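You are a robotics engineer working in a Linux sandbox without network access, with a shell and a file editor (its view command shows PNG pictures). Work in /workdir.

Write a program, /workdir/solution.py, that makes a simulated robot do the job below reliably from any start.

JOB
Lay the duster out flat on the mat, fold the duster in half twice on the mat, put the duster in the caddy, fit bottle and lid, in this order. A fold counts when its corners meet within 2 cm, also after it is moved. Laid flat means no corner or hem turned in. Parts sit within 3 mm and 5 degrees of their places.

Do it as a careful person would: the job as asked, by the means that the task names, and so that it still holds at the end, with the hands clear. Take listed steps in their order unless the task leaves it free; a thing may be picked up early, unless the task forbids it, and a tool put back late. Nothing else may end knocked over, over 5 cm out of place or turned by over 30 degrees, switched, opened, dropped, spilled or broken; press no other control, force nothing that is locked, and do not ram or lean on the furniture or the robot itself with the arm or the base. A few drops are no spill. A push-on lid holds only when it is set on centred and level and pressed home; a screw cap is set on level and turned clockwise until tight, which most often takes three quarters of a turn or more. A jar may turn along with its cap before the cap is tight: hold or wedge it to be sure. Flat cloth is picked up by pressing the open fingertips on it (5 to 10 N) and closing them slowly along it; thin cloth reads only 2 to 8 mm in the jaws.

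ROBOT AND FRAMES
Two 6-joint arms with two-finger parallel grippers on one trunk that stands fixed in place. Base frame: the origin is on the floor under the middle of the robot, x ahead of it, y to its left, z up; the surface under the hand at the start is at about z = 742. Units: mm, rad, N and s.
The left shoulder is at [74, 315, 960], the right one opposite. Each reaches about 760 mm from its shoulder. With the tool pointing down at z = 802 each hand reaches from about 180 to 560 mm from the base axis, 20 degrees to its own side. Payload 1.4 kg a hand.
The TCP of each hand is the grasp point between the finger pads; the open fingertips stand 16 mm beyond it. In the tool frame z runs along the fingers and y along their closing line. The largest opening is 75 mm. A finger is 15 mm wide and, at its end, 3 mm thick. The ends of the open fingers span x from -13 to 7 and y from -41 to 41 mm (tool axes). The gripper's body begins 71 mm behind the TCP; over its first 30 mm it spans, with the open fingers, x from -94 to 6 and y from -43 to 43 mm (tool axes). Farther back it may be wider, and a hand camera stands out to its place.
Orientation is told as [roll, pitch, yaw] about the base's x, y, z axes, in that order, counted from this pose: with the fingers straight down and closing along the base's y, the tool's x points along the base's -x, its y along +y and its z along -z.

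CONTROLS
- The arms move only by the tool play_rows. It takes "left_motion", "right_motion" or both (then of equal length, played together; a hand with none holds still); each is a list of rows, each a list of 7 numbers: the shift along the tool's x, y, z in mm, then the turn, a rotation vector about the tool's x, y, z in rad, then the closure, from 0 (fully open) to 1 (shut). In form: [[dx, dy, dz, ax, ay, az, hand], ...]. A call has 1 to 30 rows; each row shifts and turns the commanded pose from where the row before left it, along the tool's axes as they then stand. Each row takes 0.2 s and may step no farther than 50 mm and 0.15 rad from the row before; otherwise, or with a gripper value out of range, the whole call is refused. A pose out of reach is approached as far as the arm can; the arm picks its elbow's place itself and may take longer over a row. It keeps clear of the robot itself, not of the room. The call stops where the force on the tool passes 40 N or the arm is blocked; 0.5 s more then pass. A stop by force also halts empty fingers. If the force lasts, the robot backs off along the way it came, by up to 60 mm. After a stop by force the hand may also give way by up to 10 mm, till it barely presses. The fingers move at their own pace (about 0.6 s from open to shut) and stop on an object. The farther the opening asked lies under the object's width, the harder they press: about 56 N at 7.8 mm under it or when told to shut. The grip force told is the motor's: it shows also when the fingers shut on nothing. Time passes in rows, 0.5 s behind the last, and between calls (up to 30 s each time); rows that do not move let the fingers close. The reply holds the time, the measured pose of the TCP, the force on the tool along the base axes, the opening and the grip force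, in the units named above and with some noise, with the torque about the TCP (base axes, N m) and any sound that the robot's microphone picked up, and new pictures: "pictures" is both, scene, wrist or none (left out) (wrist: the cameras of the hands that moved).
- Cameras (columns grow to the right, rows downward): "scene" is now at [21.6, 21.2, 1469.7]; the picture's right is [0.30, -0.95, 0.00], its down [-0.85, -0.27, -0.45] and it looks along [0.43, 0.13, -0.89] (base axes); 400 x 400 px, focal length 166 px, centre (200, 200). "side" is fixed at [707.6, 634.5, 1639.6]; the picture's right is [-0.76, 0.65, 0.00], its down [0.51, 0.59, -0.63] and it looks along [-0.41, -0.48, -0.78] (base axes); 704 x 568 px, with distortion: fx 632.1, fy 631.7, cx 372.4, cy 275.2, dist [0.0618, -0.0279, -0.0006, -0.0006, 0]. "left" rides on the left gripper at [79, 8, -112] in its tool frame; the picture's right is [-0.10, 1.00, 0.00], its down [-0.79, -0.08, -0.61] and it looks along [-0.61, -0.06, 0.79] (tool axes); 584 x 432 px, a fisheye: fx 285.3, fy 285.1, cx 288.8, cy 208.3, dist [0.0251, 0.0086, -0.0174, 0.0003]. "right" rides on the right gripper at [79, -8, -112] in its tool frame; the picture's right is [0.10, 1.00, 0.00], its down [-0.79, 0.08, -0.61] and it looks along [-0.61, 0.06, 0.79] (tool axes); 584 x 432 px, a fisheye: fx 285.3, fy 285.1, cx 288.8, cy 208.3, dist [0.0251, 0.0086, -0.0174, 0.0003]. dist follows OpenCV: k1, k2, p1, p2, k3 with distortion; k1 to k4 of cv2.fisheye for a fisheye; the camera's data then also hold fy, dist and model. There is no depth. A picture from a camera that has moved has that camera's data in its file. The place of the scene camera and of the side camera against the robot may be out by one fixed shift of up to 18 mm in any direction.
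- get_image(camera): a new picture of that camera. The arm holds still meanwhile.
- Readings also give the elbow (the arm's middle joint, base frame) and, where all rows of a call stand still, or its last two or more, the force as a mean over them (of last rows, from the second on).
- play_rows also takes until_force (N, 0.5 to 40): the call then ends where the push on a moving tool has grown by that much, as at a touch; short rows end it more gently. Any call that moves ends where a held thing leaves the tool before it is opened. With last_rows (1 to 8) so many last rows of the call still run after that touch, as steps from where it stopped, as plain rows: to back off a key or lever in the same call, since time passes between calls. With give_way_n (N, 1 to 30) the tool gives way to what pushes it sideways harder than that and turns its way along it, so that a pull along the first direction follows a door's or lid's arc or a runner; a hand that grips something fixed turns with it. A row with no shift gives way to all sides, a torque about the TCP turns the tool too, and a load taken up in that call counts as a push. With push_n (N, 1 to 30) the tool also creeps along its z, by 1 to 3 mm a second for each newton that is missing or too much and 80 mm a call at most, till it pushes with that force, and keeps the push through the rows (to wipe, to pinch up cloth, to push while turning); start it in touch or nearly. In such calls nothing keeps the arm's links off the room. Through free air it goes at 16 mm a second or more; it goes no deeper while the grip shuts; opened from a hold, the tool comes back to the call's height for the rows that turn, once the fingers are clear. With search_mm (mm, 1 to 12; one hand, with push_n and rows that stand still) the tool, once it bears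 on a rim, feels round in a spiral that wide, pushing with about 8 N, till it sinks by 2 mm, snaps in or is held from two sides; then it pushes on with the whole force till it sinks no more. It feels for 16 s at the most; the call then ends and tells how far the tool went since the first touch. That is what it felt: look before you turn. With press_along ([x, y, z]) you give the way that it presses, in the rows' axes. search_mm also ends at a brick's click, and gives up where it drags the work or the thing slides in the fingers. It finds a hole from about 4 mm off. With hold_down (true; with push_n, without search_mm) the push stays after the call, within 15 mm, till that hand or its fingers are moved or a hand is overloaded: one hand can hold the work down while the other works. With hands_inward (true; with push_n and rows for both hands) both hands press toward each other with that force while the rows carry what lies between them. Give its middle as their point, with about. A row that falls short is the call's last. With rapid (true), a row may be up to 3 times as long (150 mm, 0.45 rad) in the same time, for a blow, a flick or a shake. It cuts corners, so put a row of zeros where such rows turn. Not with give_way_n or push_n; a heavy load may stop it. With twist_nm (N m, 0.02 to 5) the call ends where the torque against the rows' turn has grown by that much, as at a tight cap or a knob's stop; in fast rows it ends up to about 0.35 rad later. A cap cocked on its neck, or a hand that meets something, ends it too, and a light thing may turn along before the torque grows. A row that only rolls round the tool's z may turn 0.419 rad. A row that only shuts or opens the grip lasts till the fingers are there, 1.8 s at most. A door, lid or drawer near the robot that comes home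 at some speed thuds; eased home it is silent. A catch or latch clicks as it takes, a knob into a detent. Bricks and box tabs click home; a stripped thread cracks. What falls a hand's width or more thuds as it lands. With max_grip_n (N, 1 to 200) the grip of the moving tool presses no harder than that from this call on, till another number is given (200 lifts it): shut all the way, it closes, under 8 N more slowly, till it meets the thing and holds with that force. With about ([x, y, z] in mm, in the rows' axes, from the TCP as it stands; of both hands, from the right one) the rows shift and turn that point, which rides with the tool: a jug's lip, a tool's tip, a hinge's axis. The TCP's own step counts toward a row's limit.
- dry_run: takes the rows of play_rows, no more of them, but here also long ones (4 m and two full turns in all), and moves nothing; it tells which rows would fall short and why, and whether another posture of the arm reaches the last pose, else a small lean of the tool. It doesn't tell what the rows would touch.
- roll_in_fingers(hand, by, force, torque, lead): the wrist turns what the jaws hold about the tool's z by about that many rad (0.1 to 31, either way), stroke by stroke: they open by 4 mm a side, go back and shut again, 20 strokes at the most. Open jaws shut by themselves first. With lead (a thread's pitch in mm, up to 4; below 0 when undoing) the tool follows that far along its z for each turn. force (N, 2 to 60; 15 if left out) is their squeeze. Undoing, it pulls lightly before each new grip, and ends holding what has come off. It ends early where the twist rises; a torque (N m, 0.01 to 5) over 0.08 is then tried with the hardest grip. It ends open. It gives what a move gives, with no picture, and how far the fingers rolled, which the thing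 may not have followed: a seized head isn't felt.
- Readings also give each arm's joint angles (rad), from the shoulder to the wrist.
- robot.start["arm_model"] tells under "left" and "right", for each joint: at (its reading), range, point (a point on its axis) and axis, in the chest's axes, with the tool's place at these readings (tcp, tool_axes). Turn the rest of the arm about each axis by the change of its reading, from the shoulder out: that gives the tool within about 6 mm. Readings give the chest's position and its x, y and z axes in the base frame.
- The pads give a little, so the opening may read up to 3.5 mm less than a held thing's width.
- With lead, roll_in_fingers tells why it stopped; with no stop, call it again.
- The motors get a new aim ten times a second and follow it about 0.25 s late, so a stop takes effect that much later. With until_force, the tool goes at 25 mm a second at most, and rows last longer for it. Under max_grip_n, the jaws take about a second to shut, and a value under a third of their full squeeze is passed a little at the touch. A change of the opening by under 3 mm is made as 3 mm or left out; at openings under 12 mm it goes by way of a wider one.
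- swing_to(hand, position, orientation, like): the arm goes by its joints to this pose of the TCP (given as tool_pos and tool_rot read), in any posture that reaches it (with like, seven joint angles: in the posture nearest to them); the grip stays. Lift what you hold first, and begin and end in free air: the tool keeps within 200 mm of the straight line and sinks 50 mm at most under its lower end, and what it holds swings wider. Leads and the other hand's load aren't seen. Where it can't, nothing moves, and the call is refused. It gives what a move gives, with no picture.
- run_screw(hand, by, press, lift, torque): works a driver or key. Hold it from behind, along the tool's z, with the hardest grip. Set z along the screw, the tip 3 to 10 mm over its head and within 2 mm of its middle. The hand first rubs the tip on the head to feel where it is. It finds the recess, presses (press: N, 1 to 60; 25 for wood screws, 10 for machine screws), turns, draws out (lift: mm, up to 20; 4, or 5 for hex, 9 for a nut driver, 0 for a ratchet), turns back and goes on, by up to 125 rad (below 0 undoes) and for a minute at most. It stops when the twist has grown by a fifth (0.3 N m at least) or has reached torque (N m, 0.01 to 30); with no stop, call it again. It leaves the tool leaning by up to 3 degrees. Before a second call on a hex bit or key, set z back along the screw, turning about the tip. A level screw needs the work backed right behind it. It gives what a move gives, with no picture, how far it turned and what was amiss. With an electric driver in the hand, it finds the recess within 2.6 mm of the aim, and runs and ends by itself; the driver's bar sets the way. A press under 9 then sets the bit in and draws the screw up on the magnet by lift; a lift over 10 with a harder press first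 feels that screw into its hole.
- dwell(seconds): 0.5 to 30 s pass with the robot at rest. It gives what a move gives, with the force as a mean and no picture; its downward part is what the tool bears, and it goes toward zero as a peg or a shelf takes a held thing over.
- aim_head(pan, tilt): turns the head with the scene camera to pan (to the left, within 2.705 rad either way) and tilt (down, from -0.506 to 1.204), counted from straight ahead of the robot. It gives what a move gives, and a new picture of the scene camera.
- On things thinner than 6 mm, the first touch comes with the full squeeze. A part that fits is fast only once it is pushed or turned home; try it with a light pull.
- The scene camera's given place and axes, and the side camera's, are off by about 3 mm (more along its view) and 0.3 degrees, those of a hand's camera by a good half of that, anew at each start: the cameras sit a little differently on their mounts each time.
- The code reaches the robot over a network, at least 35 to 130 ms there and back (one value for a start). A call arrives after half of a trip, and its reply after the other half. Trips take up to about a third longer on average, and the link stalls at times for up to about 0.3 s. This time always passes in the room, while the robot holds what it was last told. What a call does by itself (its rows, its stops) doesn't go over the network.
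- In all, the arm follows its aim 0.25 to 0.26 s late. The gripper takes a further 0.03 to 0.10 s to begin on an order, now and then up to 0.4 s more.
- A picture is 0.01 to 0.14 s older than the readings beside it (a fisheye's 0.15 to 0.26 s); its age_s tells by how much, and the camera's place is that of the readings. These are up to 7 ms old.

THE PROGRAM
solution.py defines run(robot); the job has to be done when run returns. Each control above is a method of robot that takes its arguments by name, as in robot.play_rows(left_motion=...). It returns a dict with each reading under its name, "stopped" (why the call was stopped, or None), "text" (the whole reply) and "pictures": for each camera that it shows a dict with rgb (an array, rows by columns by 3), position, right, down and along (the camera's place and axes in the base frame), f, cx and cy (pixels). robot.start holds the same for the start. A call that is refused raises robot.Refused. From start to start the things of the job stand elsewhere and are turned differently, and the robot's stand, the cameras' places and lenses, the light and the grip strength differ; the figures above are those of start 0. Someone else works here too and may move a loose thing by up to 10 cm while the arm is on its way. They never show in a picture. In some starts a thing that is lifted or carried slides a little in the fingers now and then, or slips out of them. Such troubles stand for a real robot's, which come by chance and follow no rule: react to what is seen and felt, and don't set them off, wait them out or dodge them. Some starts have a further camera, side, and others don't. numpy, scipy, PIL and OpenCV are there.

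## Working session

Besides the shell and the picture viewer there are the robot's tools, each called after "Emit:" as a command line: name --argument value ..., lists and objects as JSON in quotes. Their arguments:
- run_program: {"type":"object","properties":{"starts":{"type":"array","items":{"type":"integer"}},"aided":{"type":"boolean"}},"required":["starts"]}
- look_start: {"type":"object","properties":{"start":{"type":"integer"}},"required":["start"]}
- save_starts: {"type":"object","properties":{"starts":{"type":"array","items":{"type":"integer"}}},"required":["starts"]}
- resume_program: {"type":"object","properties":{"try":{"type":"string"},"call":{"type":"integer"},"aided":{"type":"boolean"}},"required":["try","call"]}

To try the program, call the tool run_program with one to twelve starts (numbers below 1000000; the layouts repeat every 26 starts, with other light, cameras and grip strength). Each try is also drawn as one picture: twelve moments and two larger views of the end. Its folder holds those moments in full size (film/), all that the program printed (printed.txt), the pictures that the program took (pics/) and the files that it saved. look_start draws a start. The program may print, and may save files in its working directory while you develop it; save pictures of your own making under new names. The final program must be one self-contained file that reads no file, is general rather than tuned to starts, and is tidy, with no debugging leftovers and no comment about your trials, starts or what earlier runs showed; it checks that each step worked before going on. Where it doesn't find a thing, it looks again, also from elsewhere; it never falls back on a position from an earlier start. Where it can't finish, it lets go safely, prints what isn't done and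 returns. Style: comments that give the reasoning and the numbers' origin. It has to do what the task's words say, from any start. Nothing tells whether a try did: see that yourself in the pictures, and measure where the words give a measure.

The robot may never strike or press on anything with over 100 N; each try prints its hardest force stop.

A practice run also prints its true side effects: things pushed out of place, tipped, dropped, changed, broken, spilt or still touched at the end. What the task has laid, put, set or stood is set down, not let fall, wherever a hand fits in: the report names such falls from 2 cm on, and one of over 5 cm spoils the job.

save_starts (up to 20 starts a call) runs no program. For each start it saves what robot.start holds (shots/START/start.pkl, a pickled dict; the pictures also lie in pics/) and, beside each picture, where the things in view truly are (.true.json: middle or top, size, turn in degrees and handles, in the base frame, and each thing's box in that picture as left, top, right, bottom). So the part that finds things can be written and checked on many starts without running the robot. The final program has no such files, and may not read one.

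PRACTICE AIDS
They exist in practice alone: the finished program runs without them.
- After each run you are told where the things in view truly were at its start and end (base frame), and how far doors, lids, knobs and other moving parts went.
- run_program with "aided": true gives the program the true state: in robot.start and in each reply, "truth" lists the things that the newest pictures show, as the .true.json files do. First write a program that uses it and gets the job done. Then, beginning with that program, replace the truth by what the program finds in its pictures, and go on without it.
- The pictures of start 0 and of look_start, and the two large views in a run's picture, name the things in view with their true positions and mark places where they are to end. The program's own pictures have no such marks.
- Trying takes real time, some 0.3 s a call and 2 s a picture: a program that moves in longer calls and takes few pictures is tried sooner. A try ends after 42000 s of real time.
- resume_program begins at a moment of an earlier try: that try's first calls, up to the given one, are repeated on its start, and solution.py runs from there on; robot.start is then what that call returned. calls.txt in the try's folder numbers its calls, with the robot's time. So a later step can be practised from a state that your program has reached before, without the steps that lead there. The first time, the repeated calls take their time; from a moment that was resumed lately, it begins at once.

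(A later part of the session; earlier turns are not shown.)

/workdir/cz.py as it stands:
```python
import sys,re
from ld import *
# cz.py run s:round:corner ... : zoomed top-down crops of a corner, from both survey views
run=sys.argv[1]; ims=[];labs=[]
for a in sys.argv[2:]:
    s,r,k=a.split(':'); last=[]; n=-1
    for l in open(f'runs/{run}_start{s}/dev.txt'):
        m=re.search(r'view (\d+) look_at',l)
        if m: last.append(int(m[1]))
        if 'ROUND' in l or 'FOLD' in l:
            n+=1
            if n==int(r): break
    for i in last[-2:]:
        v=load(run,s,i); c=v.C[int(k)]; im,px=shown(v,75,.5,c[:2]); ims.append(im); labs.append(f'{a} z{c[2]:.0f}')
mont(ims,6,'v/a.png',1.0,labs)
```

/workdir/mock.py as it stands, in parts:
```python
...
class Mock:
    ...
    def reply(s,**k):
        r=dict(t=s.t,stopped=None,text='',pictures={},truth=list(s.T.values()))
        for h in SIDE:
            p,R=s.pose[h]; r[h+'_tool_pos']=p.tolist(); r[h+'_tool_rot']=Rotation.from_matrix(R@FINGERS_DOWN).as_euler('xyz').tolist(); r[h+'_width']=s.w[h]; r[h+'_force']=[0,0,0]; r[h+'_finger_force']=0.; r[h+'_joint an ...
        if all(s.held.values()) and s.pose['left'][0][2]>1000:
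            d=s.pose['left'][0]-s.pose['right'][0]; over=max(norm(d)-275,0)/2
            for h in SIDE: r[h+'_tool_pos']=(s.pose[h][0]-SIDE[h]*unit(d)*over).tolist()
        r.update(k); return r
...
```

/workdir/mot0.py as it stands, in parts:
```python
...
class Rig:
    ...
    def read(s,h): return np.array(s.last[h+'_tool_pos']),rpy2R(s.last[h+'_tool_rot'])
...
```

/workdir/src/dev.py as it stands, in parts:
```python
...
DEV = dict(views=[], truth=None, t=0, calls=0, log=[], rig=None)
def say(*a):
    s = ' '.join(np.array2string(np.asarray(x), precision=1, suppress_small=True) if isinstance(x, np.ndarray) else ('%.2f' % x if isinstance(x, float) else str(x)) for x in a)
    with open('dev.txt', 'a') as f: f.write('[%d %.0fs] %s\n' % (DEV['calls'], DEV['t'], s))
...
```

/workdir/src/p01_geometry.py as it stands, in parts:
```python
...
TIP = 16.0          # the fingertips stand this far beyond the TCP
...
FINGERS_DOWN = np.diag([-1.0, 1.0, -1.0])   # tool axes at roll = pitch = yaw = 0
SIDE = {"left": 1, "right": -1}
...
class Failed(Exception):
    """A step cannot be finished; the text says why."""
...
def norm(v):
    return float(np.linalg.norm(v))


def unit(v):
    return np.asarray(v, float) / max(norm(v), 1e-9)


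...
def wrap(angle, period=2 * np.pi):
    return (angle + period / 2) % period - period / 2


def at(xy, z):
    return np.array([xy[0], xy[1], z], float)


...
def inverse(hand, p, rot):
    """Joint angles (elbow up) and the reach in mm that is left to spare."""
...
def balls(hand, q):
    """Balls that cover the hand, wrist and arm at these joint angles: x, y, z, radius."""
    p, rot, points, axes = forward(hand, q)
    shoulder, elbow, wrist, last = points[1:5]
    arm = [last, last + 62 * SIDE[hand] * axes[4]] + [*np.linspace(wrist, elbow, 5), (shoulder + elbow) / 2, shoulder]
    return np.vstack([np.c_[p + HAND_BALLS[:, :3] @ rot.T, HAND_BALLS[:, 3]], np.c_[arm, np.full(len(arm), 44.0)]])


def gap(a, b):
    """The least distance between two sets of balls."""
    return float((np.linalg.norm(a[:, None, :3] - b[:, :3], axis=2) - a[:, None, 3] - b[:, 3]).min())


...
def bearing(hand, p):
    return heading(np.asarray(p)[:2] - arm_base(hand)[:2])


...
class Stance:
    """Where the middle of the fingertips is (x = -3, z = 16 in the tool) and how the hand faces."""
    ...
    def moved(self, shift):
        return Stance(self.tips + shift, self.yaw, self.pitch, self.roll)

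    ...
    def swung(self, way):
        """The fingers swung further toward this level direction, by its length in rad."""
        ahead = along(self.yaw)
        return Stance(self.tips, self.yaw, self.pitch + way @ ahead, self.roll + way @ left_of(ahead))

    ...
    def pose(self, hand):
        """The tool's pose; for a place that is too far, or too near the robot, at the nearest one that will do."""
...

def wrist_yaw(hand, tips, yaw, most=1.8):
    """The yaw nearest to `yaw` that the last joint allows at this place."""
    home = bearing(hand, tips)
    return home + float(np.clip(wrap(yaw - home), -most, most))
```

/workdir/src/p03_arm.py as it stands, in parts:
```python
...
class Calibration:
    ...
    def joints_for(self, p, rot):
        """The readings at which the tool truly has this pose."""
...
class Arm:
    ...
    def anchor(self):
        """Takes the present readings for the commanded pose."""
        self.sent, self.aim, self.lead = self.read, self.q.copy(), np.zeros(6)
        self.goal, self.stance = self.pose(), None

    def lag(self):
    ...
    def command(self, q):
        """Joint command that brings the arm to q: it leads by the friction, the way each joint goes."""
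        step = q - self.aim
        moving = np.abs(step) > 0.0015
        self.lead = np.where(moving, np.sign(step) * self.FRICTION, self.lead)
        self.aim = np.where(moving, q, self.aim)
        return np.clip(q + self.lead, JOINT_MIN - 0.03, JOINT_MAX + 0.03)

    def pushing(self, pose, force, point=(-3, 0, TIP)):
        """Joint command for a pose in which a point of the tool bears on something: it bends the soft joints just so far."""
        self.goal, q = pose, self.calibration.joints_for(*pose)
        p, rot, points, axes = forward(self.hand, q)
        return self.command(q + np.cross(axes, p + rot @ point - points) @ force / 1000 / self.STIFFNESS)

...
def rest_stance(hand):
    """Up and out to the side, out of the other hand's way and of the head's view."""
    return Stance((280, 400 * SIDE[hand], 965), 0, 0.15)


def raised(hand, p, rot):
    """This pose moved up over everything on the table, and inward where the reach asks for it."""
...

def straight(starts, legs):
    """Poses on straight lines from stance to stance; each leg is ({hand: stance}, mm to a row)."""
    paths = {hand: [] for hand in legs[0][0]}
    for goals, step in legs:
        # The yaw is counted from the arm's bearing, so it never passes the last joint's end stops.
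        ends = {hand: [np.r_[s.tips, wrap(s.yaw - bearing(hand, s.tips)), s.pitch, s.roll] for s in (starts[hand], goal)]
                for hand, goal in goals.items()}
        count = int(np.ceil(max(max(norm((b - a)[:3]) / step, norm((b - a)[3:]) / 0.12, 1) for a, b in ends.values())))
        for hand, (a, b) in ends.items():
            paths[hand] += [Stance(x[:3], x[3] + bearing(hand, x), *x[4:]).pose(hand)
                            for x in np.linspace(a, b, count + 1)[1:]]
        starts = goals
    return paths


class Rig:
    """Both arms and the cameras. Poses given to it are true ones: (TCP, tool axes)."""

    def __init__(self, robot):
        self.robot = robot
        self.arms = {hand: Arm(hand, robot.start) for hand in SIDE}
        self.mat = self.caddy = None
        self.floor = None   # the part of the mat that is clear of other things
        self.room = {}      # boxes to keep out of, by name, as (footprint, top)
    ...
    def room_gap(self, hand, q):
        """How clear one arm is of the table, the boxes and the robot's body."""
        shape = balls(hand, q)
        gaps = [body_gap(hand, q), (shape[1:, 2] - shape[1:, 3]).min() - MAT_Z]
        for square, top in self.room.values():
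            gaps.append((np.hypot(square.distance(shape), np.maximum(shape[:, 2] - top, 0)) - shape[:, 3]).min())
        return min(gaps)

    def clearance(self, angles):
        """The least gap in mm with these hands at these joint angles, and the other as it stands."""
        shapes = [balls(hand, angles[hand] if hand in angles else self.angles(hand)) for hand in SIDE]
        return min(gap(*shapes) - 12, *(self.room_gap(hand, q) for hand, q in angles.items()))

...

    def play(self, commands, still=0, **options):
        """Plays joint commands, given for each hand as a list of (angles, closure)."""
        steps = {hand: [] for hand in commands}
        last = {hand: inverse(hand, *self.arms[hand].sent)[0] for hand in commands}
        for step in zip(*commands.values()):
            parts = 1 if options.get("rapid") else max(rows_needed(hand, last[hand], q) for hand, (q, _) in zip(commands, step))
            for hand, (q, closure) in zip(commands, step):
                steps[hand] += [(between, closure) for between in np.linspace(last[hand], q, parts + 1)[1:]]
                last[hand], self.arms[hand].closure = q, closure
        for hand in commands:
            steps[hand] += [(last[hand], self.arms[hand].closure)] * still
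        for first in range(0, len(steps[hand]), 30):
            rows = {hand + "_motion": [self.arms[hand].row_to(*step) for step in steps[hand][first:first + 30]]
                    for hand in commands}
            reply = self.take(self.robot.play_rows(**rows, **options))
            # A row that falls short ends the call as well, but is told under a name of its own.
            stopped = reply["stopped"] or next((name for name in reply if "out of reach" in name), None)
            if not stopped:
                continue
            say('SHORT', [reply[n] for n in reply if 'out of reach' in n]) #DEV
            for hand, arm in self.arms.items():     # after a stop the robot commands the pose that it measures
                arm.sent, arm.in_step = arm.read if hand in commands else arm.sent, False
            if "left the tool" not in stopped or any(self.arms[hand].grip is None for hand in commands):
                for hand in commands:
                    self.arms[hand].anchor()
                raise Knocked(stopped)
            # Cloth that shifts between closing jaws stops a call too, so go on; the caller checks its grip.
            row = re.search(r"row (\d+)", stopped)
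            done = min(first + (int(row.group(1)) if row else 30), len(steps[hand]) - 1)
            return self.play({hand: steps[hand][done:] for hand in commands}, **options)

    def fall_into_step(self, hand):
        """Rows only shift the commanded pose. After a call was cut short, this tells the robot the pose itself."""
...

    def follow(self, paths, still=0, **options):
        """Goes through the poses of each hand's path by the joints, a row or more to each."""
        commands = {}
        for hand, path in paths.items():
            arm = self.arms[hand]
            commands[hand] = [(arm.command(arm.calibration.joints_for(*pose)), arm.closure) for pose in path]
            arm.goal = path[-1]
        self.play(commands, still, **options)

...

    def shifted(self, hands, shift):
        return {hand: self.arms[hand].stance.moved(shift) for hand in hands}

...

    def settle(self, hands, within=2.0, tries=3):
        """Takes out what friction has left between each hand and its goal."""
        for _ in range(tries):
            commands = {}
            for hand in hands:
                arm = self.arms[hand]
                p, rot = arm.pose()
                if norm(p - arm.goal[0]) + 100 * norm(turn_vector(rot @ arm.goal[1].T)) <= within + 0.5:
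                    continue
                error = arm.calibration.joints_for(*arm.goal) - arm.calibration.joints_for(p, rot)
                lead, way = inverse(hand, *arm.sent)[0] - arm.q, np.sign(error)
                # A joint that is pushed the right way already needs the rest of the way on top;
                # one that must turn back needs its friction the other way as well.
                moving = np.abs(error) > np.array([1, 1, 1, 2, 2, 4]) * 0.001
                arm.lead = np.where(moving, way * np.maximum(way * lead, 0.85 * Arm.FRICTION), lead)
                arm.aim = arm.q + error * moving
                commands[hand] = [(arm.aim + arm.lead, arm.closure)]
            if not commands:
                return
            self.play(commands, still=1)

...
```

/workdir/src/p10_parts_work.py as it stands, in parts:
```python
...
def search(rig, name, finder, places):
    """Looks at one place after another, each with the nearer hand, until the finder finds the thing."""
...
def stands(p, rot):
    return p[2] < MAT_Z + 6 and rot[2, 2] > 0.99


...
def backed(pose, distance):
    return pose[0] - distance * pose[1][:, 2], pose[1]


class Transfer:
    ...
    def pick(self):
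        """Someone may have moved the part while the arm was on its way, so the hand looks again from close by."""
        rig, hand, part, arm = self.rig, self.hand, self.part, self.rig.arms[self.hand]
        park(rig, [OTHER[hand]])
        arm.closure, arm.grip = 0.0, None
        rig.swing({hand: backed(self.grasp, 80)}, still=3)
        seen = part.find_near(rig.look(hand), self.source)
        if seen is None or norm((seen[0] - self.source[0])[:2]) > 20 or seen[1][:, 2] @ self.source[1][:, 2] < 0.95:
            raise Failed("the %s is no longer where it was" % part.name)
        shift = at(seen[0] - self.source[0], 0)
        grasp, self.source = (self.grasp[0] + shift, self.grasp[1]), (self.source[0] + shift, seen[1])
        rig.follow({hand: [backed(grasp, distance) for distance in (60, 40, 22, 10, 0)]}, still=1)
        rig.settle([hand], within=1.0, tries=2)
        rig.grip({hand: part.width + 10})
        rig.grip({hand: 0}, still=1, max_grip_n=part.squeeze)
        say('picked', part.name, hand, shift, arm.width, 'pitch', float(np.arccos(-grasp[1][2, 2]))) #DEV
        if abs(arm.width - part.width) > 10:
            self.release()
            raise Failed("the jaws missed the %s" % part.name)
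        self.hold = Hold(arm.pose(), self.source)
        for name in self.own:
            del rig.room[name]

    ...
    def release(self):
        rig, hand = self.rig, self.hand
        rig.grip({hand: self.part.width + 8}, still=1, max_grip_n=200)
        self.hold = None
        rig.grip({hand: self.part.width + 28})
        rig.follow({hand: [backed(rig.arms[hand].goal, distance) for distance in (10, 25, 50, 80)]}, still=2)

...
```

View /workdir/v/a.png

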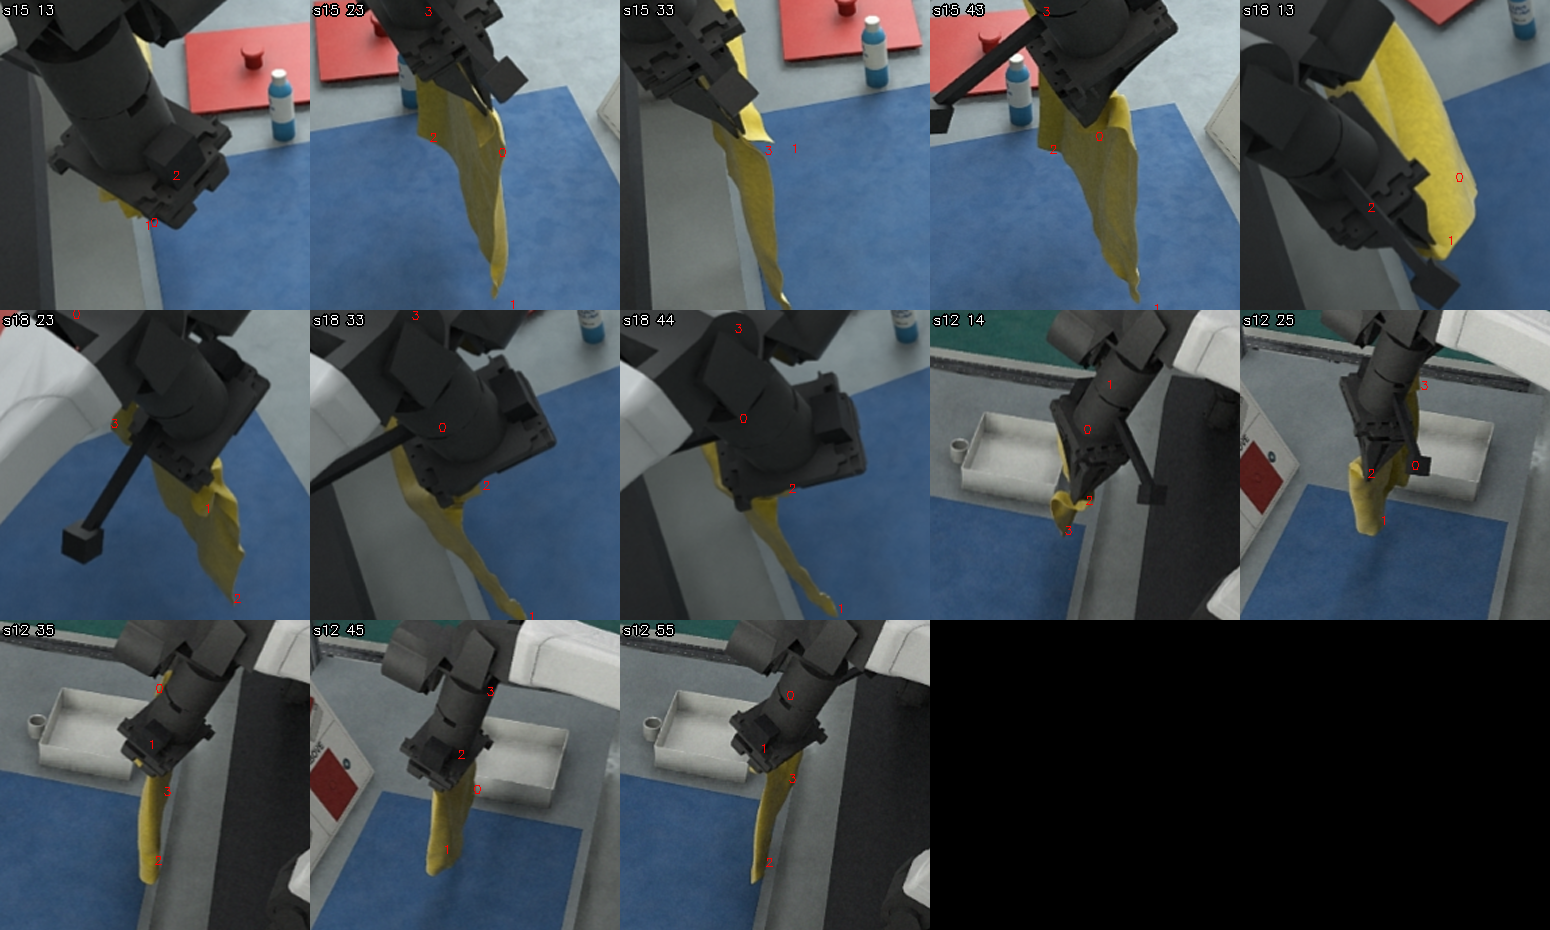

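```bash
cd /workdir; for s in 28 30 34 26; do echo s$s; grep -h "hang_side\|opened\|  tips\|ROUND [1-4]\|PINCH" runs/013_start$s/dev.txt | awk '/ROUND 1/{f=1} f' | head -32 | cut -c1-200 | sed -e 's/ 0 \[[-0-9. ]*\]//' -e 's/ err .*//' -e 's/ unseen.*//' -e 's/ q .* own/ own/'; done | head -90
```

```text
s28
[58 126s] ROUND 1 spread 0.51 true 0.52 top 767.00 gaps [289.4 230.7 208.  214.8  59.3 322. ]
[65 138s] PINCH left Corner [357.5 101.3 751.4] own 0 2.81 bite 48 draw 24.00 cost 0.40 yaw -40 pitch -0.00 shift [-2.   0.6  0. ]
[65 138s] PINCH right Corner [ 541.5 -117.8  745.8] own 1 3.12 bite 48 draw 23.52 cost 1.94 yaw -25 pitch 0.40 shift [0.1 0.1 0. ]
[71 148s] view 19 hang_side   [[477, 195, 1022], [473, -74, 1033], [481, -87, 822], [457, 163, 835]] 0.11
[76 162s] view 20 opened left [[287, 184, 742], [281, -103, 742], [578, -81, 743], [547, 204, 743]] 0.92
[76 162s]   tips left [311.8 181.8 743.2] w 69.70
[77 162s] view 21 opened right [[287, 184, 742], [281, -103, 742], [578, -81, 743], [547, 204, 743]] 0.92
[77 162s]   tips right [318.3 -85.9 745.5] w 69.40
[81 172s] ROUND 2 spread 0.91 true 0.92 top 758.00 gaps [286.  294.8 286.7 259.8 392.8 403.5]
[95 194s] ROUND 3 spread 0.91 true 0.92 top 758.00 gaps [286.  294.8 286.7 259.8 392.8 403.5]
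[109 216s] ROUND 4 spread 0.91 true 0.92 top 758.00 gaps [286.  294.8 286.7 259.8 392.8 403.5]
[144 273s] PINCH left Spot [413.9 195.9 744. ] own 3 128.10 bite 44.00 draw 0.00 cost 0.00 yaw -85 pitch -0.00 shift [-0.2  2.   0. ]
[144 273s] PINCH right Spot [439.1 -94.5 744. ] own 2 135.20 bite 44.00 draw 0.00 cost 0.00 yaw 94 pitch -0.00 shift [ 0. -0.  0.]
[152 291s]   tips left [306.1 105.6 754.6] w 2.10
[153 291s]   tips right [541.2  -4.5 755. ] w 2.10
[165 315s] PINCH right Spot [417.4  39.7 744. ] own 3 182.85 bite 44.00 draw 0.00 cost 0.48 yaw 64 pitch 0.60 shift [-0. -0.  0.]
[169 322s]   tips right [436.   72.4 838.1] w 2.50
[176 331s] PINCH left Spot [479.5 167.9 744. ] own 3 116.17 bite 70 draw 0.00 cost 0.48 yaw -115 pitch 0.60 shift [-4.8 -9.9  0. ]
[179 335s]   tips left [464.  136.4 766. ] w 3.60
[184 340s] view 45 opened left [[383, 203, 754], [571, 104, 743], [549, 84, 749], [375, 171, 746]] 0.33
[184 340s]   tips left [454.9 138.7 750.3] w 70.10
[187 342s]   tips right [435.2  74.7 841.8] w 2.50
[194 349s] PINCH left Spot [479.5 167.9 744. ] own 0 106.47 bite 70 draw 0.00 cost 0.48 yaw -115 pitch 0.60 shift [1.3 2.7 0. ]
[197 353s]   tips left [462.1 135.5 765.5] w 3.90
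[204 368s]   tips left [528.3  68.5 756.9] w 3.90
[205 368s]   tips right [485.1  -7.9 763.1] w 2.40
[219 397s] PINCH right Spot [574.8 -11.1 744. ] own 2 105.94 bite 50 draw 25.00 cost 0.40 yaw 42 pitch 0.50 shift [-10.7  11.9   0. ]
[222 401s]   tips right [538.3  28.3 755.2] w 8.50
[229 411s]   tips right [ 433.4 -292.1  765.2] w 5.50
s30
[64 118s] ROUND 1 spread 0.80 true 0.82 top 771.00 gaps [296.1 225.8 198.7 276.5 313.  374.8]
[71 131s] PINCH left Corner [324.9 175.4 743.7] own 0 1.99 bite 44 draw 21.56 cost 0.55 yaw -109 pitch -0.00 shift [-0.5  0.3  0. ]
[71 131s] PINCH right Corner [ 290.5 -114.6  745.5] own 1 2.63 bite 44 draw -22.00 cost 0.05 yaw 84 pitch -0.00 shift [-0.8 -0.9  0. ]
[79 141s] PINCH left Corner [324.9 175.4 743.7] own 0 9.09 bite 48 draw 24.00 cost 0.00 yaw -97 pitch -0.00 shift [-4.2  0.5  0. ]
[89 156s] view 26 hang_side   [[480, 146, 1017], [482, -133, 1015], [509, -126, 816], [434, 139, 821]] 0.17
[94 169s] view 27 opened left [[331, 147, 743], [330, -146, 743], [539, -145, 746], [537, 147, 743]] 0.85
[94 169s]   tips left [259.5 132.4 743. ] w 70.00
[95 169s] view 28 opened right [[331, 147, 743], [330, -146, 743], [539, -145, 746], [537, 147, 743]] 0.85
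[95 169s]   tips right [ 260.5 -128.2  742.9] w 66.00
[99 175s] ROUND 2 spread 0.84 true 0.85 top 751.00 gaps [293.  209.  292.  207.  359.1 358.7]
[106 184s] PINCH left Corner [281.  141.3 745.8] own 0 40.43 bite 48 draw 23.52 cost 0.58 yaw -76 pitch -0.00 shift [-1.8  1.3  0. ]
[106 184s] PINCH right Corner [ 281.  -146.6  748.9] own 1 39.38 bite 48 draw -24.00 cost 0.27 yaw 96 pitch -0.00 shift [-0.9 -0.5  0. ]
[116 198s] view 35 hang_side   [[501, 140, 1048], [484, -132, 996], [489, -142, 855], [514, 139, 850]] 0.12
[121 211s] view 36 opened left [[291, 140, 743], [329, -142, 743], [497, -159, 744], [504, 137, 743]] 0.78
[121 211s]   tips left [253.2 123.7 742. ] w 69.60
[122 211s] view 37 opened right [[291, 140, 743], [329, -142, 743], [497, -159, 744], [504, 137, 743]] 0.78
[122 211s]   tips right [ 257.8 -131.4  743.2] w 70.40
[136 229s] ROUND 3 spread 0.77 true 0.77 top 770.00 gaps [284.3 167.8 296.  212.  363.7 327. ]
[143 240s] PINCH left Corner [485.5 135.  744.2] own 3 2.29 bite 40 draw -20.00 cost 0.00 yaw -90 pitch -0.00 shift [ 1.8 -0.   0. ]
[143 240s] PINCH right Corner [ 485.8 -154.4  742.9] own 2 4.75 bite 40 draw 20.00 cost 0.98 yaw 103 pitch -0.00 shift [ 0.3 -0.6  0. ]
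[152 253s] view 44 hang_side   [[268, 143, 801], [248, -143, 820], [322, -139, 1039], [323, 144, 1030]] 0.22
[156 263s] view 45 opened left [[293, 152, 751], [294, -141, 743], [591, -124, 743], [583, 141, 743]] 0.91
[156 263s]   tips left [543.9 129.9 743.1] w 62.00
[157 263s] view 46 opened right [[293, 152, 751], [294, -141, 743], [591, -124, 743], [583, 141, 743]] 0.91
[157 263s]   tips right [ 544.1 -121.3  741.6] w 62.40
[161 269s] ROUND 4 spread 0.90 true 0.91 top 771.00 gaps [294.1 296.4 265.1 290.4 406.8 403.1]
[168 279s] PINCH left Spot [414.9 149.9 744. ] own 0 130.37 bite 44.00 draw 0.00 cost 0.00 yaw -89 pitch -0.00 shift [-0.  1.  0.]
[168 279s] PINCH right Spot [ 417.4 -139.5  744. ] own 1 132.90 bite 44.00 draw 0.00 cost 0.00 yaw 90 pitch -0.00 shift [ 0. -2.  0.]
[175 294s]   tips left [521.8  45.9 753.1] w 2.40
[176 294s]   tips right [ 327.  -126.7  754.6] w 2.40
[188 318s] PINCH right Spot [439.4 -54.2 744. ] own 1 182.30 bite 44.00 draw 0.00 cost 0.48 yaw 131 pitch 0.60 shift [-9.9 11.2  0. ]
[192 323s]   tips right [418.  -32.5 755.2] w 2.00
s34
[65 128s] ROUND 1 spread 0.36 true 0.39 top 778.00 gaps [138.7 193.3 166.4 176.7 286.4 172.9]
[72 144s] PINCH left Corner [336.9  93.9 745.2] own 2 4.23 bite 48 draw -24.00 cost 0.00 yaw 18 pitch -0.00 shift [-0.8 -0.2  0. ]
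[89 183s] PINCH right Corner [438.  118.9 744. ] own 1 54.21 bite 48 draw -24.00 cost 0.24 yaw -8 pitch 0.30 shift [ 0.8 -6.4  0. ]
[99 200s] view 29 hang_side   [[356, -97, 835], [330, -89, 991], [319, 106, 1022], [307, 75, 811]] 0.15
[103 210s] view 30 opened left [[367, -78, 744], [504, -88, 743], [525, 109, 743], [298, 69, 754]] 0.63
[103 210s]   tips left [549.9  94.8 750.6] w 69.50
[104 210s] view 31 opened right [[367, -78, 744], [505, -88, 743], [525, 109, 743], [298, 69, 754]] 0.63
[104 210s]   tips right [549.  -78.8 745.5] w 70.00
[108 217s] ROUND 2 spread 0.62 true 0.63 top 772.00 gaps [133.6 202.4 230.  162.7 244.9 257.8]
[116 236s] PINCH left Corner [529.2 115.  755.4] own 2 13.28 bite 40 draw -19.60 cost 0.92 yaw -5 pitch 0.20 shift [-0.6  0.5  0. ]
[116 236s] PINCH right Corner [281.5  64.  750. ] own 3 10.83 bite 40 draw -20.00 cost 0.20 yaw 7 pitch -0.00 shift [-1.6 -0.3  0. ]
[126 253s] view 38 hang_side   [[544, -97, 821], [504, 108, 785], [488, 114, 1043], [471, -90, 1032]] 0.14
[131 267s] view 39 opened left [[494, -159, 752], [550, 131, 743], [284, 118, 752], [217, -92, 754]] 0.94
[131 267s]   tips left [261.9 126.7 745.7] w 61.40
[132 267s] view 40 opened right [[494, -159, 752], [550, 131, 743], [284, 118, 752], [217, -92, 754]] 0.95
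[132 267s]   tips right [256.5 -95.6 745.1] w 62.00
[136 274s] ROUND 3 spread 0.94 true 0.96 top 759.00 gaps [294.5 270.2 223.1 285.5 354.8 399.3]
[143 285s] PINCH left Spot [403.4 154.1 744. ] own 2 135.71 bite 44.00 draw 0.00 cost 0.02 yaw 77 pitch -0.00 shift [0.4 2.  0. ]
[143 285s] PINCH right Spot [ 344.8 -128.9  744. ] own 3 140.95 bite 44.00 draw 0.00 cost 0.00 yaw 78 pitch -0.00 shift [-0. -0.  0.]
[151 301s]   tips left [524.6  92.9 757.5] w 2.20
[152 301s]   tips right [325.9 -76.5 755.2] w 2.20
[164 326s] PINCH right Spot [433.1  -3.8 744. ] own 2 153.12 bite 44.00 draw 0.00 cost 0.48 yaw 131 pitch 0.60 shift [-13.1  15.1   0. ]
[168 332s]   tips right [400.5  29.2 808.3] w 1.80
[175 340s] PINCH left Spot [342.2 100.5 744. ] own 2 103.35 bite 56 draw 0.00 cost 0.48 yaw -48 pitch 0.60 shift [-5.3  6.   0. ]
[178 344s]   tips left [361.   81.6 773.7] w 3.30
[183 349s] view 56 opened left [[251, 12, 743], [445, 172, 749], [414, 139, 747], [277, 21, 755]] 0.38
```

```bash
cd /workdir; python3 cz.py 013 28:2:3 28:2:0 28:2:1 30:4:3 30:4:2 30:3:0 34:3:2 30:2:2 30:3:1
```

```text
(no output)
```

View /workdir/v/a.png

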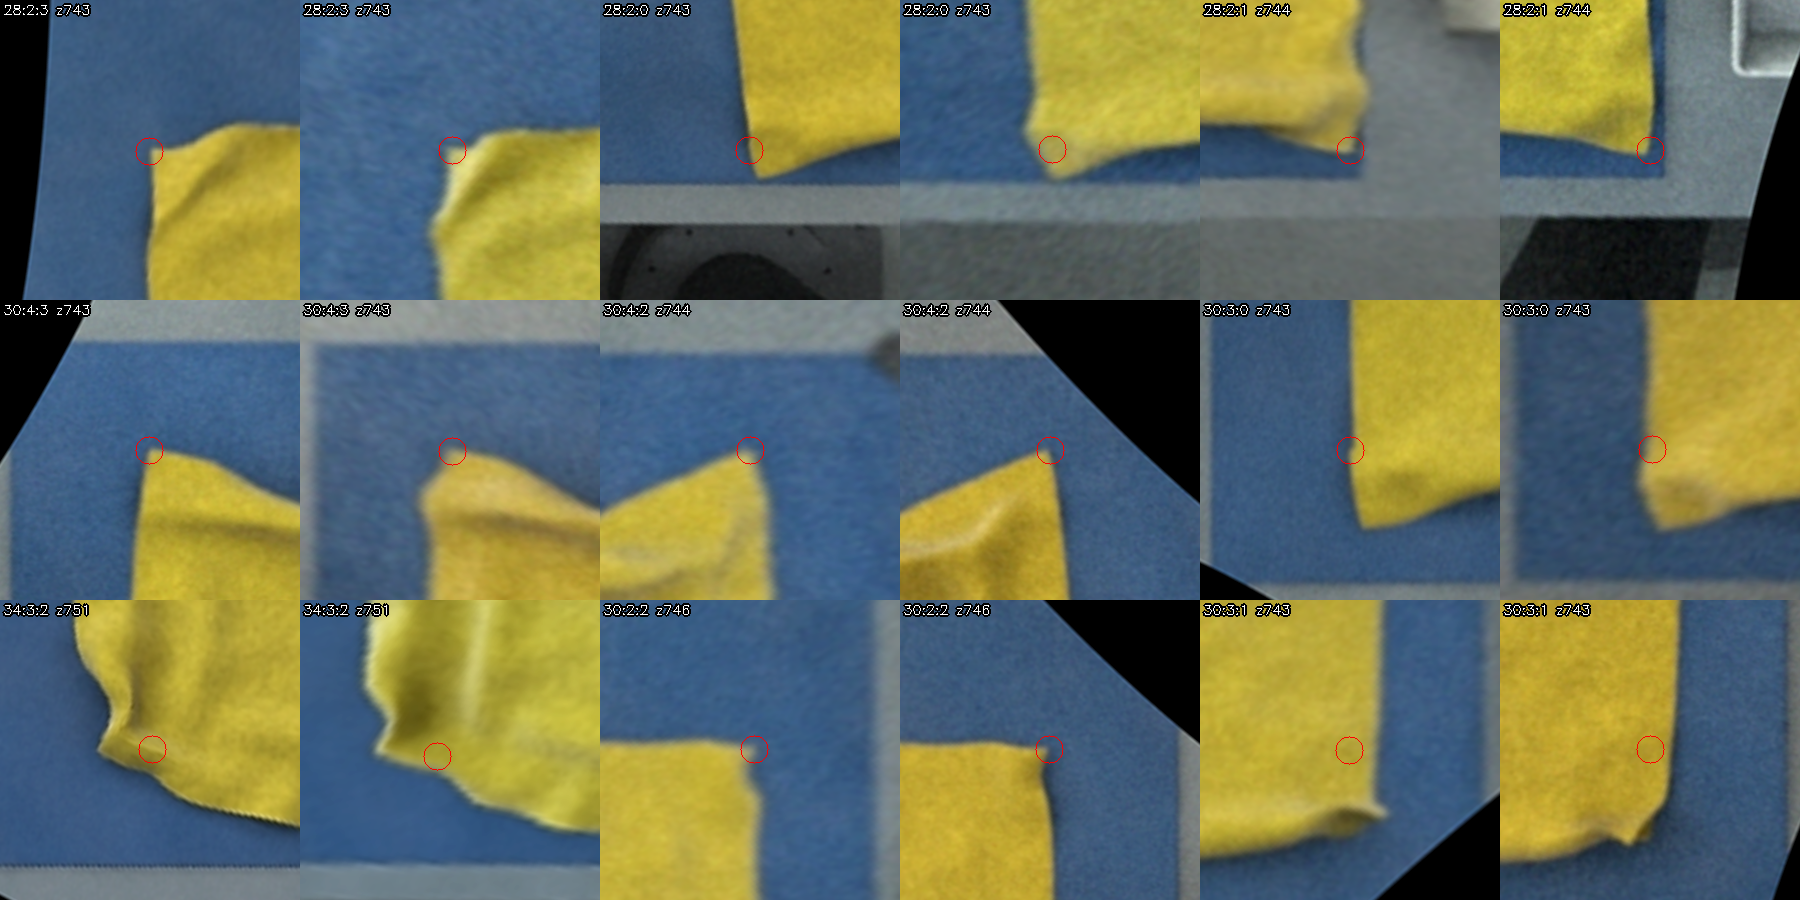

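```bash
cd /workdir; cp -r src old/src_013; python3 - <<'E'
import re
def sub(path, old, new, n=1):
    s=open(path).read(); assert s.count(old)>=1,(path,old); assert n==0 or s.count(old)==n,(path,old,s.count(old)); open(path,'w').write(s.replace(old,new))
p='src/p01_geometry.py'
sub(p,'''def wrist_yaw(hand''','''def stance_of(p, rot):
    yaw, back, roll = Rotation.from_matrix(rot @ FINGERS_DOWN).as_euler("ZYX")
    return Stance(p + rot @ (-3, 0, TIP), yaw, -back, roll)


def poses_of(stances):
    return {hand: stance.pose(hand) for hand, stance in stances.items()}


def angles_of(poses):
    return {hand: inverse(hand, *pose)[0] for hand, pose in poses.items()}


def wrist_yaw(hand''')
p='src/p03_arm.py'
sub(p,'''        self.goal, self.stance = self.pose(), None
''','''        self.goal = self.pose()
        self.stance = stance_of(*self.goal)
''')
s=open(p).read()
a=s.index('def straight(starts, legs):'); b=s.index('class Rig:')
s=s[:a]+'''def straight(starts, legs):
    """The hands' stances at each row on straight lines; each leg is ({hand: stance}, mm to a row)."""
    for goals, step in legs:
        # The yaw is counted from the arm's bearing, so it never passes the last joint's end stops.
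        ends = {hand: [np.r_[s.tips, wrap(s.yaw - bearing(hand, s.tips)), s.pitch, s.roll] for s in (starts[hand], goal)]
                for hand, goal in goals.items()}
        count = int(np.ceil(max(max(norm((b - a)[:3]) / step, norm((b - a)[3:]) / 0.12, 1) for a, b in ends.values())))
        for share in np.arange(1, count + 1) / count:
            between = {hand: a + share * (b - a) for hand, (a, b) in ends.items()}
            yield {hand: Stance(x[:3], x[3] + bearing(hand, x), *x[4:]) for hand, x in between.items()}
        starts = goals


'''+s[b:]
a=s.index('    def clearance(self, angles):'); b=s.index('    def play(self')
s=s[:a]+'''    def arms_gap(self, angles):
        """How clear the arms are of each other with these hands at these joint angles, and the other as it stands.

        The robot refuses a row by its own readings, so those must be clear too; 12 mm are for the commands' lead."""
        angles = {hand: angles[hand] if hand in angles else self.angles(hand) for hand in SIDE}
        least = gap(*(balls(hand, q) for hand, q in angles.items()))
        if least < 60:
            errors = {hand: arm.calibration.mean for hand, arm in self.arms.items()}
            least = min(least + 6, gap(*(balls(hand, q - errors[hand][:6]) - np.r_[errors[hand][24:27], 0]
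                                         for hand, q in angles.items())))
        return least - 12

    def clearance(self, angles):
        return min(self.arms_gap(angles), *(self.room_gap(hand, q) for hand, q in angles.items()))

    def stance_gap(self, *steps):
        """The least clearance in mm over these {hand: stance}."""
        return min(self.clearance(angles_of(poses_of(stances))) for stances in steps)

    def kept_apart(self, stances):
        """Where the arms would meet, both hands lean away from each other until they don't."""
        best = -np.inf, stances
        if len(stances) == 2:
            inward = unit(unit((stances["right"].tips - stances["left"].tips)[:2]) + (0, -1))
            for lean in np.arange(0, 0.9, 0.04):
                leant = {hand: stance.swung(SIDE[hand] * lean * inward) for hand, stance in stances.items()}
                best = max(best, (self.arms_gap(angles_of(poses_of(leant))), leant), key=lambda b: b[0])
                if best[0] >= 0:
                    break
        return best[1]

'''+s[b:]
open(p,'w').write(s)
sub(p,'''            say('SHORT', [reply[n] for n in reply if 'out of reach' in n]) #DEV
            for hand, arm in self.arms.items():     # after a stop the robot commands the pose that it measures
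                arm.sent, arm.in_step = arm.read if hand in commands else arm.sent, False
''','''            say('SHORT', [reply[n] for n in reply if 'out of reach' in n], 'gap', self.arms_gap({h: a.q + a.calibration.mean[:6] for h, a in self.arms.items()}), [np.round(a.q, 3).tolist() for a in self.arms.values()]) #DEV
            for arm in self.arms.values():     # after a stop the robot commands the pose that it measures
                arm.sent, arm.in_step = arm.read if arm.hand in commands else arm.sent, False
''')
sub(p,'''        for first in range(0, len(steps[hand]), 30):
''','''        count = max(map(len, steps.values()))
        for first in range(0, count, 30):
''')
sub(p,'''else 30), len(steps[hand]) - 1)''','''else 30), count - 1)''')
s=open(p).read()
a=s.index('    def follow(self'); b=s.index('    def shifted(self')
s=s[:a]+'''    def follow(self, path, still=0, **options):
        """Goes by the joints through a list of {hand: pose}, a row or more to each."""
        commands = {}
        for hand, goal in path[-1].items():
            arm = self.arms[hand]
            commands[hand] = [(arm.command(arm.calibration.joints_for(*poses[hand])), arm.closure) for poses in path]
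            arm.goal = goal
        self.play(commands, still, **options)

    def swing(self, goals, still=0):
        """By the joints to these poses or stances, round about if the straight way is not clear."""
        poses = {hand: goal.pose(hand) if isinstance(goal, Stance) else goal for hand, goal in goals.items()}
        now, first = {hand: self.arms[hand].goal for hand in goals}, []

        def aside(where):
            return {hand: stance_of(*pose).moved((0, 55 * SIDE[hand], 45)).pose(hand) for hand, pose in where.items()}

        def least_gap(route):
            stops = [np.array([*angles_of(stop).values()]) for stop in [now] + route + [poses]]
            return min(self.clearance(dict(zip(poses, q))) for a, b in zip(stops, stops[1:]) for q in np.linspace(a, b, 12))

        if self.arms_gap({}) < -5:  # from so near, the robot lets the arms only part
            now = aside(now)
            first = [now]
        rest = {hand: rest_stance(hand).pose(hand) for hand in goals}
        risen, above = ({hand: raised(hand, *where[hand]) for hand in goals} for where in (now, poses))
        routes = [[], [above], [risen], [risen, above], [aside(poses)], [aside(now)], [aside(now), aside(poses)],
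                  [risen, aside(above), aside(poses)], [aside(now), aside(risen), aside(above), aside(poses)]]
        routes += [[risen, {**risen, hand: above[hand]}, above] for hand in goals]
        routes += [[aside(risen), rest, {**rest, hand: aside(above)[hand]}, aside(above)] for hand in goals]
        enough = min(5, *(self.clearance(angles_of(end)) - 3 for end in (now, poses)))
        route = next((route for route in routes if least_gap(route) >= enough), None)
        if route is None:
            route = max(routes, key=least_gap)
            say('tight swing', least_gap(route), enough) #DEV
            if least_gap(route) < min(enough - 5, -18):   # more than the balls and boxes have to spare
                raise Failed("no clear way for the arm")
        for hand, goal in goals.items():
            self.arms[hand].stance = goal if isinstance(goal, Stance) else stance_of(*goal)
        self.follow(first + route + [poses], still)
        for hand in goals:
            if not self.arms[hand].in_step:
                self.fall_into_step(hand)
                self.follow([{hand: poses[hand]}], still)

    def line(self, *legs, still=0, **options):
        """Straight from stance to stance; each leg is ({hand: stance}, mm to a row)."""
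        steps = [self.kept_apart(stances) for stances in straight({hand: arm.stance for hand, arm in self.arms.items()}, legs)]
        for hand, stance in steps[-1].items():
            self.arms[hand].stance = stance
        self.follow([poses_of(stances) for stances in steps], still, **options)

'''+s[b:]
s=s.replace('''    def settle(self, hands''','''    def slide(self, legs, force):
        """Drags the fingertips over the mat with a downward force; each leg is a shift for each hand.

        The soft wrists would trail by 2 cm, so the commands also allow for friction of 0.6 times that force."""
        commands = {hand: [] for hand in legs[0]}
        for shifts in legs:
            rows = int(np.ceil(max(map(norm, shifts.values())) / 7))
            for hand, shift in shifts.items():
                arm = self.arms[hand]
                for _ in range(rows):
                    arm.stance = arm.stance.moved(at(shift / rows, 0))
                    commands[hand].append((arm.pushing(arm.stance.pose(hand), force * at(0.6 * unit(shift), -1)), arm.closure))
        self.play(commands, still=1)

    def settle(self, hands''')
open(p,'w').write(s)
p='src/p10_parts_work.py'
sub(p,'''rig.follow({hand: [backed(grasp, distance) for distance in (60, 40, 22, 10, 0)]}, still=1)''','''rig.follow([{hand: backed(grasp, distance)} for distance in (60, 40, 22, 10, 0)], still=1)''')
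sub(p,'''rig.follow({hand: [backed(rig.arms[hand].goal, distance) for distance in (10, 25, 50, 80)]}, still=2)''','''rig.follow([{hand: backed(rig.arms[hand].goal, distance)} for distance in (10, 25, 50, 80)], still=2)''')
E
grep -n "path_clearance\|\.follow(\|straight(" src/*.py | cut -c1-170; cat t29.py | head -30
python3 - <<'E'
import re,glob,collections
st=collections.defaultdict(lambda:[0,0])
for f in glob.glob('/workdir/runs/01[13]_start*/dev.txt'):
    pend=[]
    for l in open(f):
        m=re.search(r'PINCH \w+ (\w+) .* q (\S+) .*bite (\S+) draw (\S+)',l)
        if m: pend.append((m[1],m[3],abs(float(m[4]))>1,float(m[2])>.6))
        m=re.search(r'lifted \[(.*)\]',l)
        if m:
            for k,w in zip(pend,m[1].split(',')): st[k][0]+=float(w)>.9; st[k][1]+=1
            pend=[]
for k in sorted(st): print(k,st[k])
E
```

```text
src/p03_arm.py:182:def straight(starts, legs):
src/p03_arm.py:335:        self.follow(first + route + [poses], still)
src/p03_arm.py:339:                self.follow([{hand: poses[hand]}], still)
src/p03_arm.py:343:        steps = [self.kept_apart(stances) for stances in straight({hand: arm.stance for hand, arm in self.arms.items()}, legs)]
src/p03_arm.py:346:        self.follow([poses_of(stances) for stances in steps], still, **options)
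src/p07_pinching.py:169:            choices = [g for g in spot_grips(rig, hand, grip.spot, other) if rig.path_clearance({hand: [g.shut().pose(hand)]}) > 0]
src/p07_pinching.py:210:            rig.follow({hand: [raised(hand, *arm.goal)] for hand, arm in rig.arms.items()})
src/p08_opening.py:16:    rig.follow({hand: [rig.arms[hand].stance.moved(at(ahead * rig.floor.axes[0], up)).pose(hand)
src/p08_opening.py:95:        if self.rig.path_clearance({hand: [stance.pose(hand)] for hand, stance in ends.items()}) < -5:
src/p08_opening.py:100:        return self.rig.path_clearance(straight(self.stances, self.lift())) > -5
src/p09_folding.py:53:            cost += sum(leans) + max(-self.rig.path_clearance({hand: [s.pose(hand)] for hand, s in stances.items()}), 0) / 10
src/p09_folding.py:170:        if not inset: grip = min(grips_at(rig, second, spot, -16 * out, -out, 46, drawn=True, layers=2), key=lambda g: g.cost + ((rig.path_clearanc
src/p09_folding.py:174:        say('TENT', height, inset, force, bite, 'gap', rig.path_clearance({second: [grip.shut().pose(second)]})) #DEV
src/p10_parts_work.py:285:        rig.follow([{hand: backed(grasp, distance)} for distance in (60, 40, 22, 10, 0)], still=1)
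src/p10_parts_work.py:311:        rig.follow([{hand: backed(rig.arms[hand].goal, distance)} for distance in (10, 25, 50, 80)], still=2)
from lib import *
import json,glob
class A: pass
def fake(mat):
    rig=object.__new__(Rig); rig.mat=Square(mat,0,210); rig.room={'caddy':(Square(np.array(mat)+(-40,-345),0,100),795.)}
    rig.room.update(leaflet_boxes(rig.mat,210)); rig.arms={}
    for h in SIDE:
        a=A(); a.goal=rest_stance(h).pose(h); rig.arms[h]=a
    return rig
if __name__=='__main__':
  mats=[]
  for n in range(26):
    for f in glob.glob(f'shots/{n}/pics/*scene*.true.json'):
        mats+=[tuple(t['top'][:2]) for t in json.load(open(f))['things'] if t['name']=='mat']
  print(sorted(set(mats)))
  for m in sorted(set(mats)):
    rig=fake(m); c=rig.mat.nearest((400,0),170); out=[]
    for far in SIDE:
        near=OTHER[far]
        f=stances_at(rig,far,at(c+(133,0),742),[0]); n=stances_at(rig,near,at(c-(133,0),742),[0])
        if not f or not n: out.append(f'{far}: none {len(f)} {len(n)}'); continue
        f,n=f[0][1],n[0][1]
        cl=[rig.clearance({far:inverse(far,*f.moved((0,dy,dz)).pose(far))[0],near:inverse(near,*n.moved((0,dy,dz)).pose(near))[0]}) for dy,dz in((0,0),(-120,150),(120,150),(-60,10),(60,10))]
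        ln=[f.moved((0,dy,dz)).lean(far) for dy,dz in((-120,150),(120,150),(-60,10),(60,10))]
        out.append(f'{far[0]} far yaw {f.yaw:.2f} p {f.pitch:.2f} | near yaw {n.yaw:.2f} p {n.pitch:.2f} | cl {np.round(cl)} lean {[None if l is None else round(l,2) for l in ln]}')
    print(m,c); [print('    ',o) for o in out]
('Corner', '40', True, False) [22, 26]
('Corner', '40', True, True) [19, 25]
('Corner', '44', True, False) [24, 31]
('Corner', '44', True, True) [14, 17]
('Corner', '45', False, False) [3, 3]
('Corner', '48', True, False) [24, 29]
('Corner', '48', True, True) [19, 22]
('Spot', '44', False, False) [1, 2]
('Spot', '44.00', False, False) [27, 27]
('Spot', '46', True, False) [1, 1]
('Spot', '48', False, False) [3, 3]
('Spot', '50', True, False) [1, 1]
('Spot', '56', False, False) [1, 1]
('Spot', '70', False, False) [2, 2]
```

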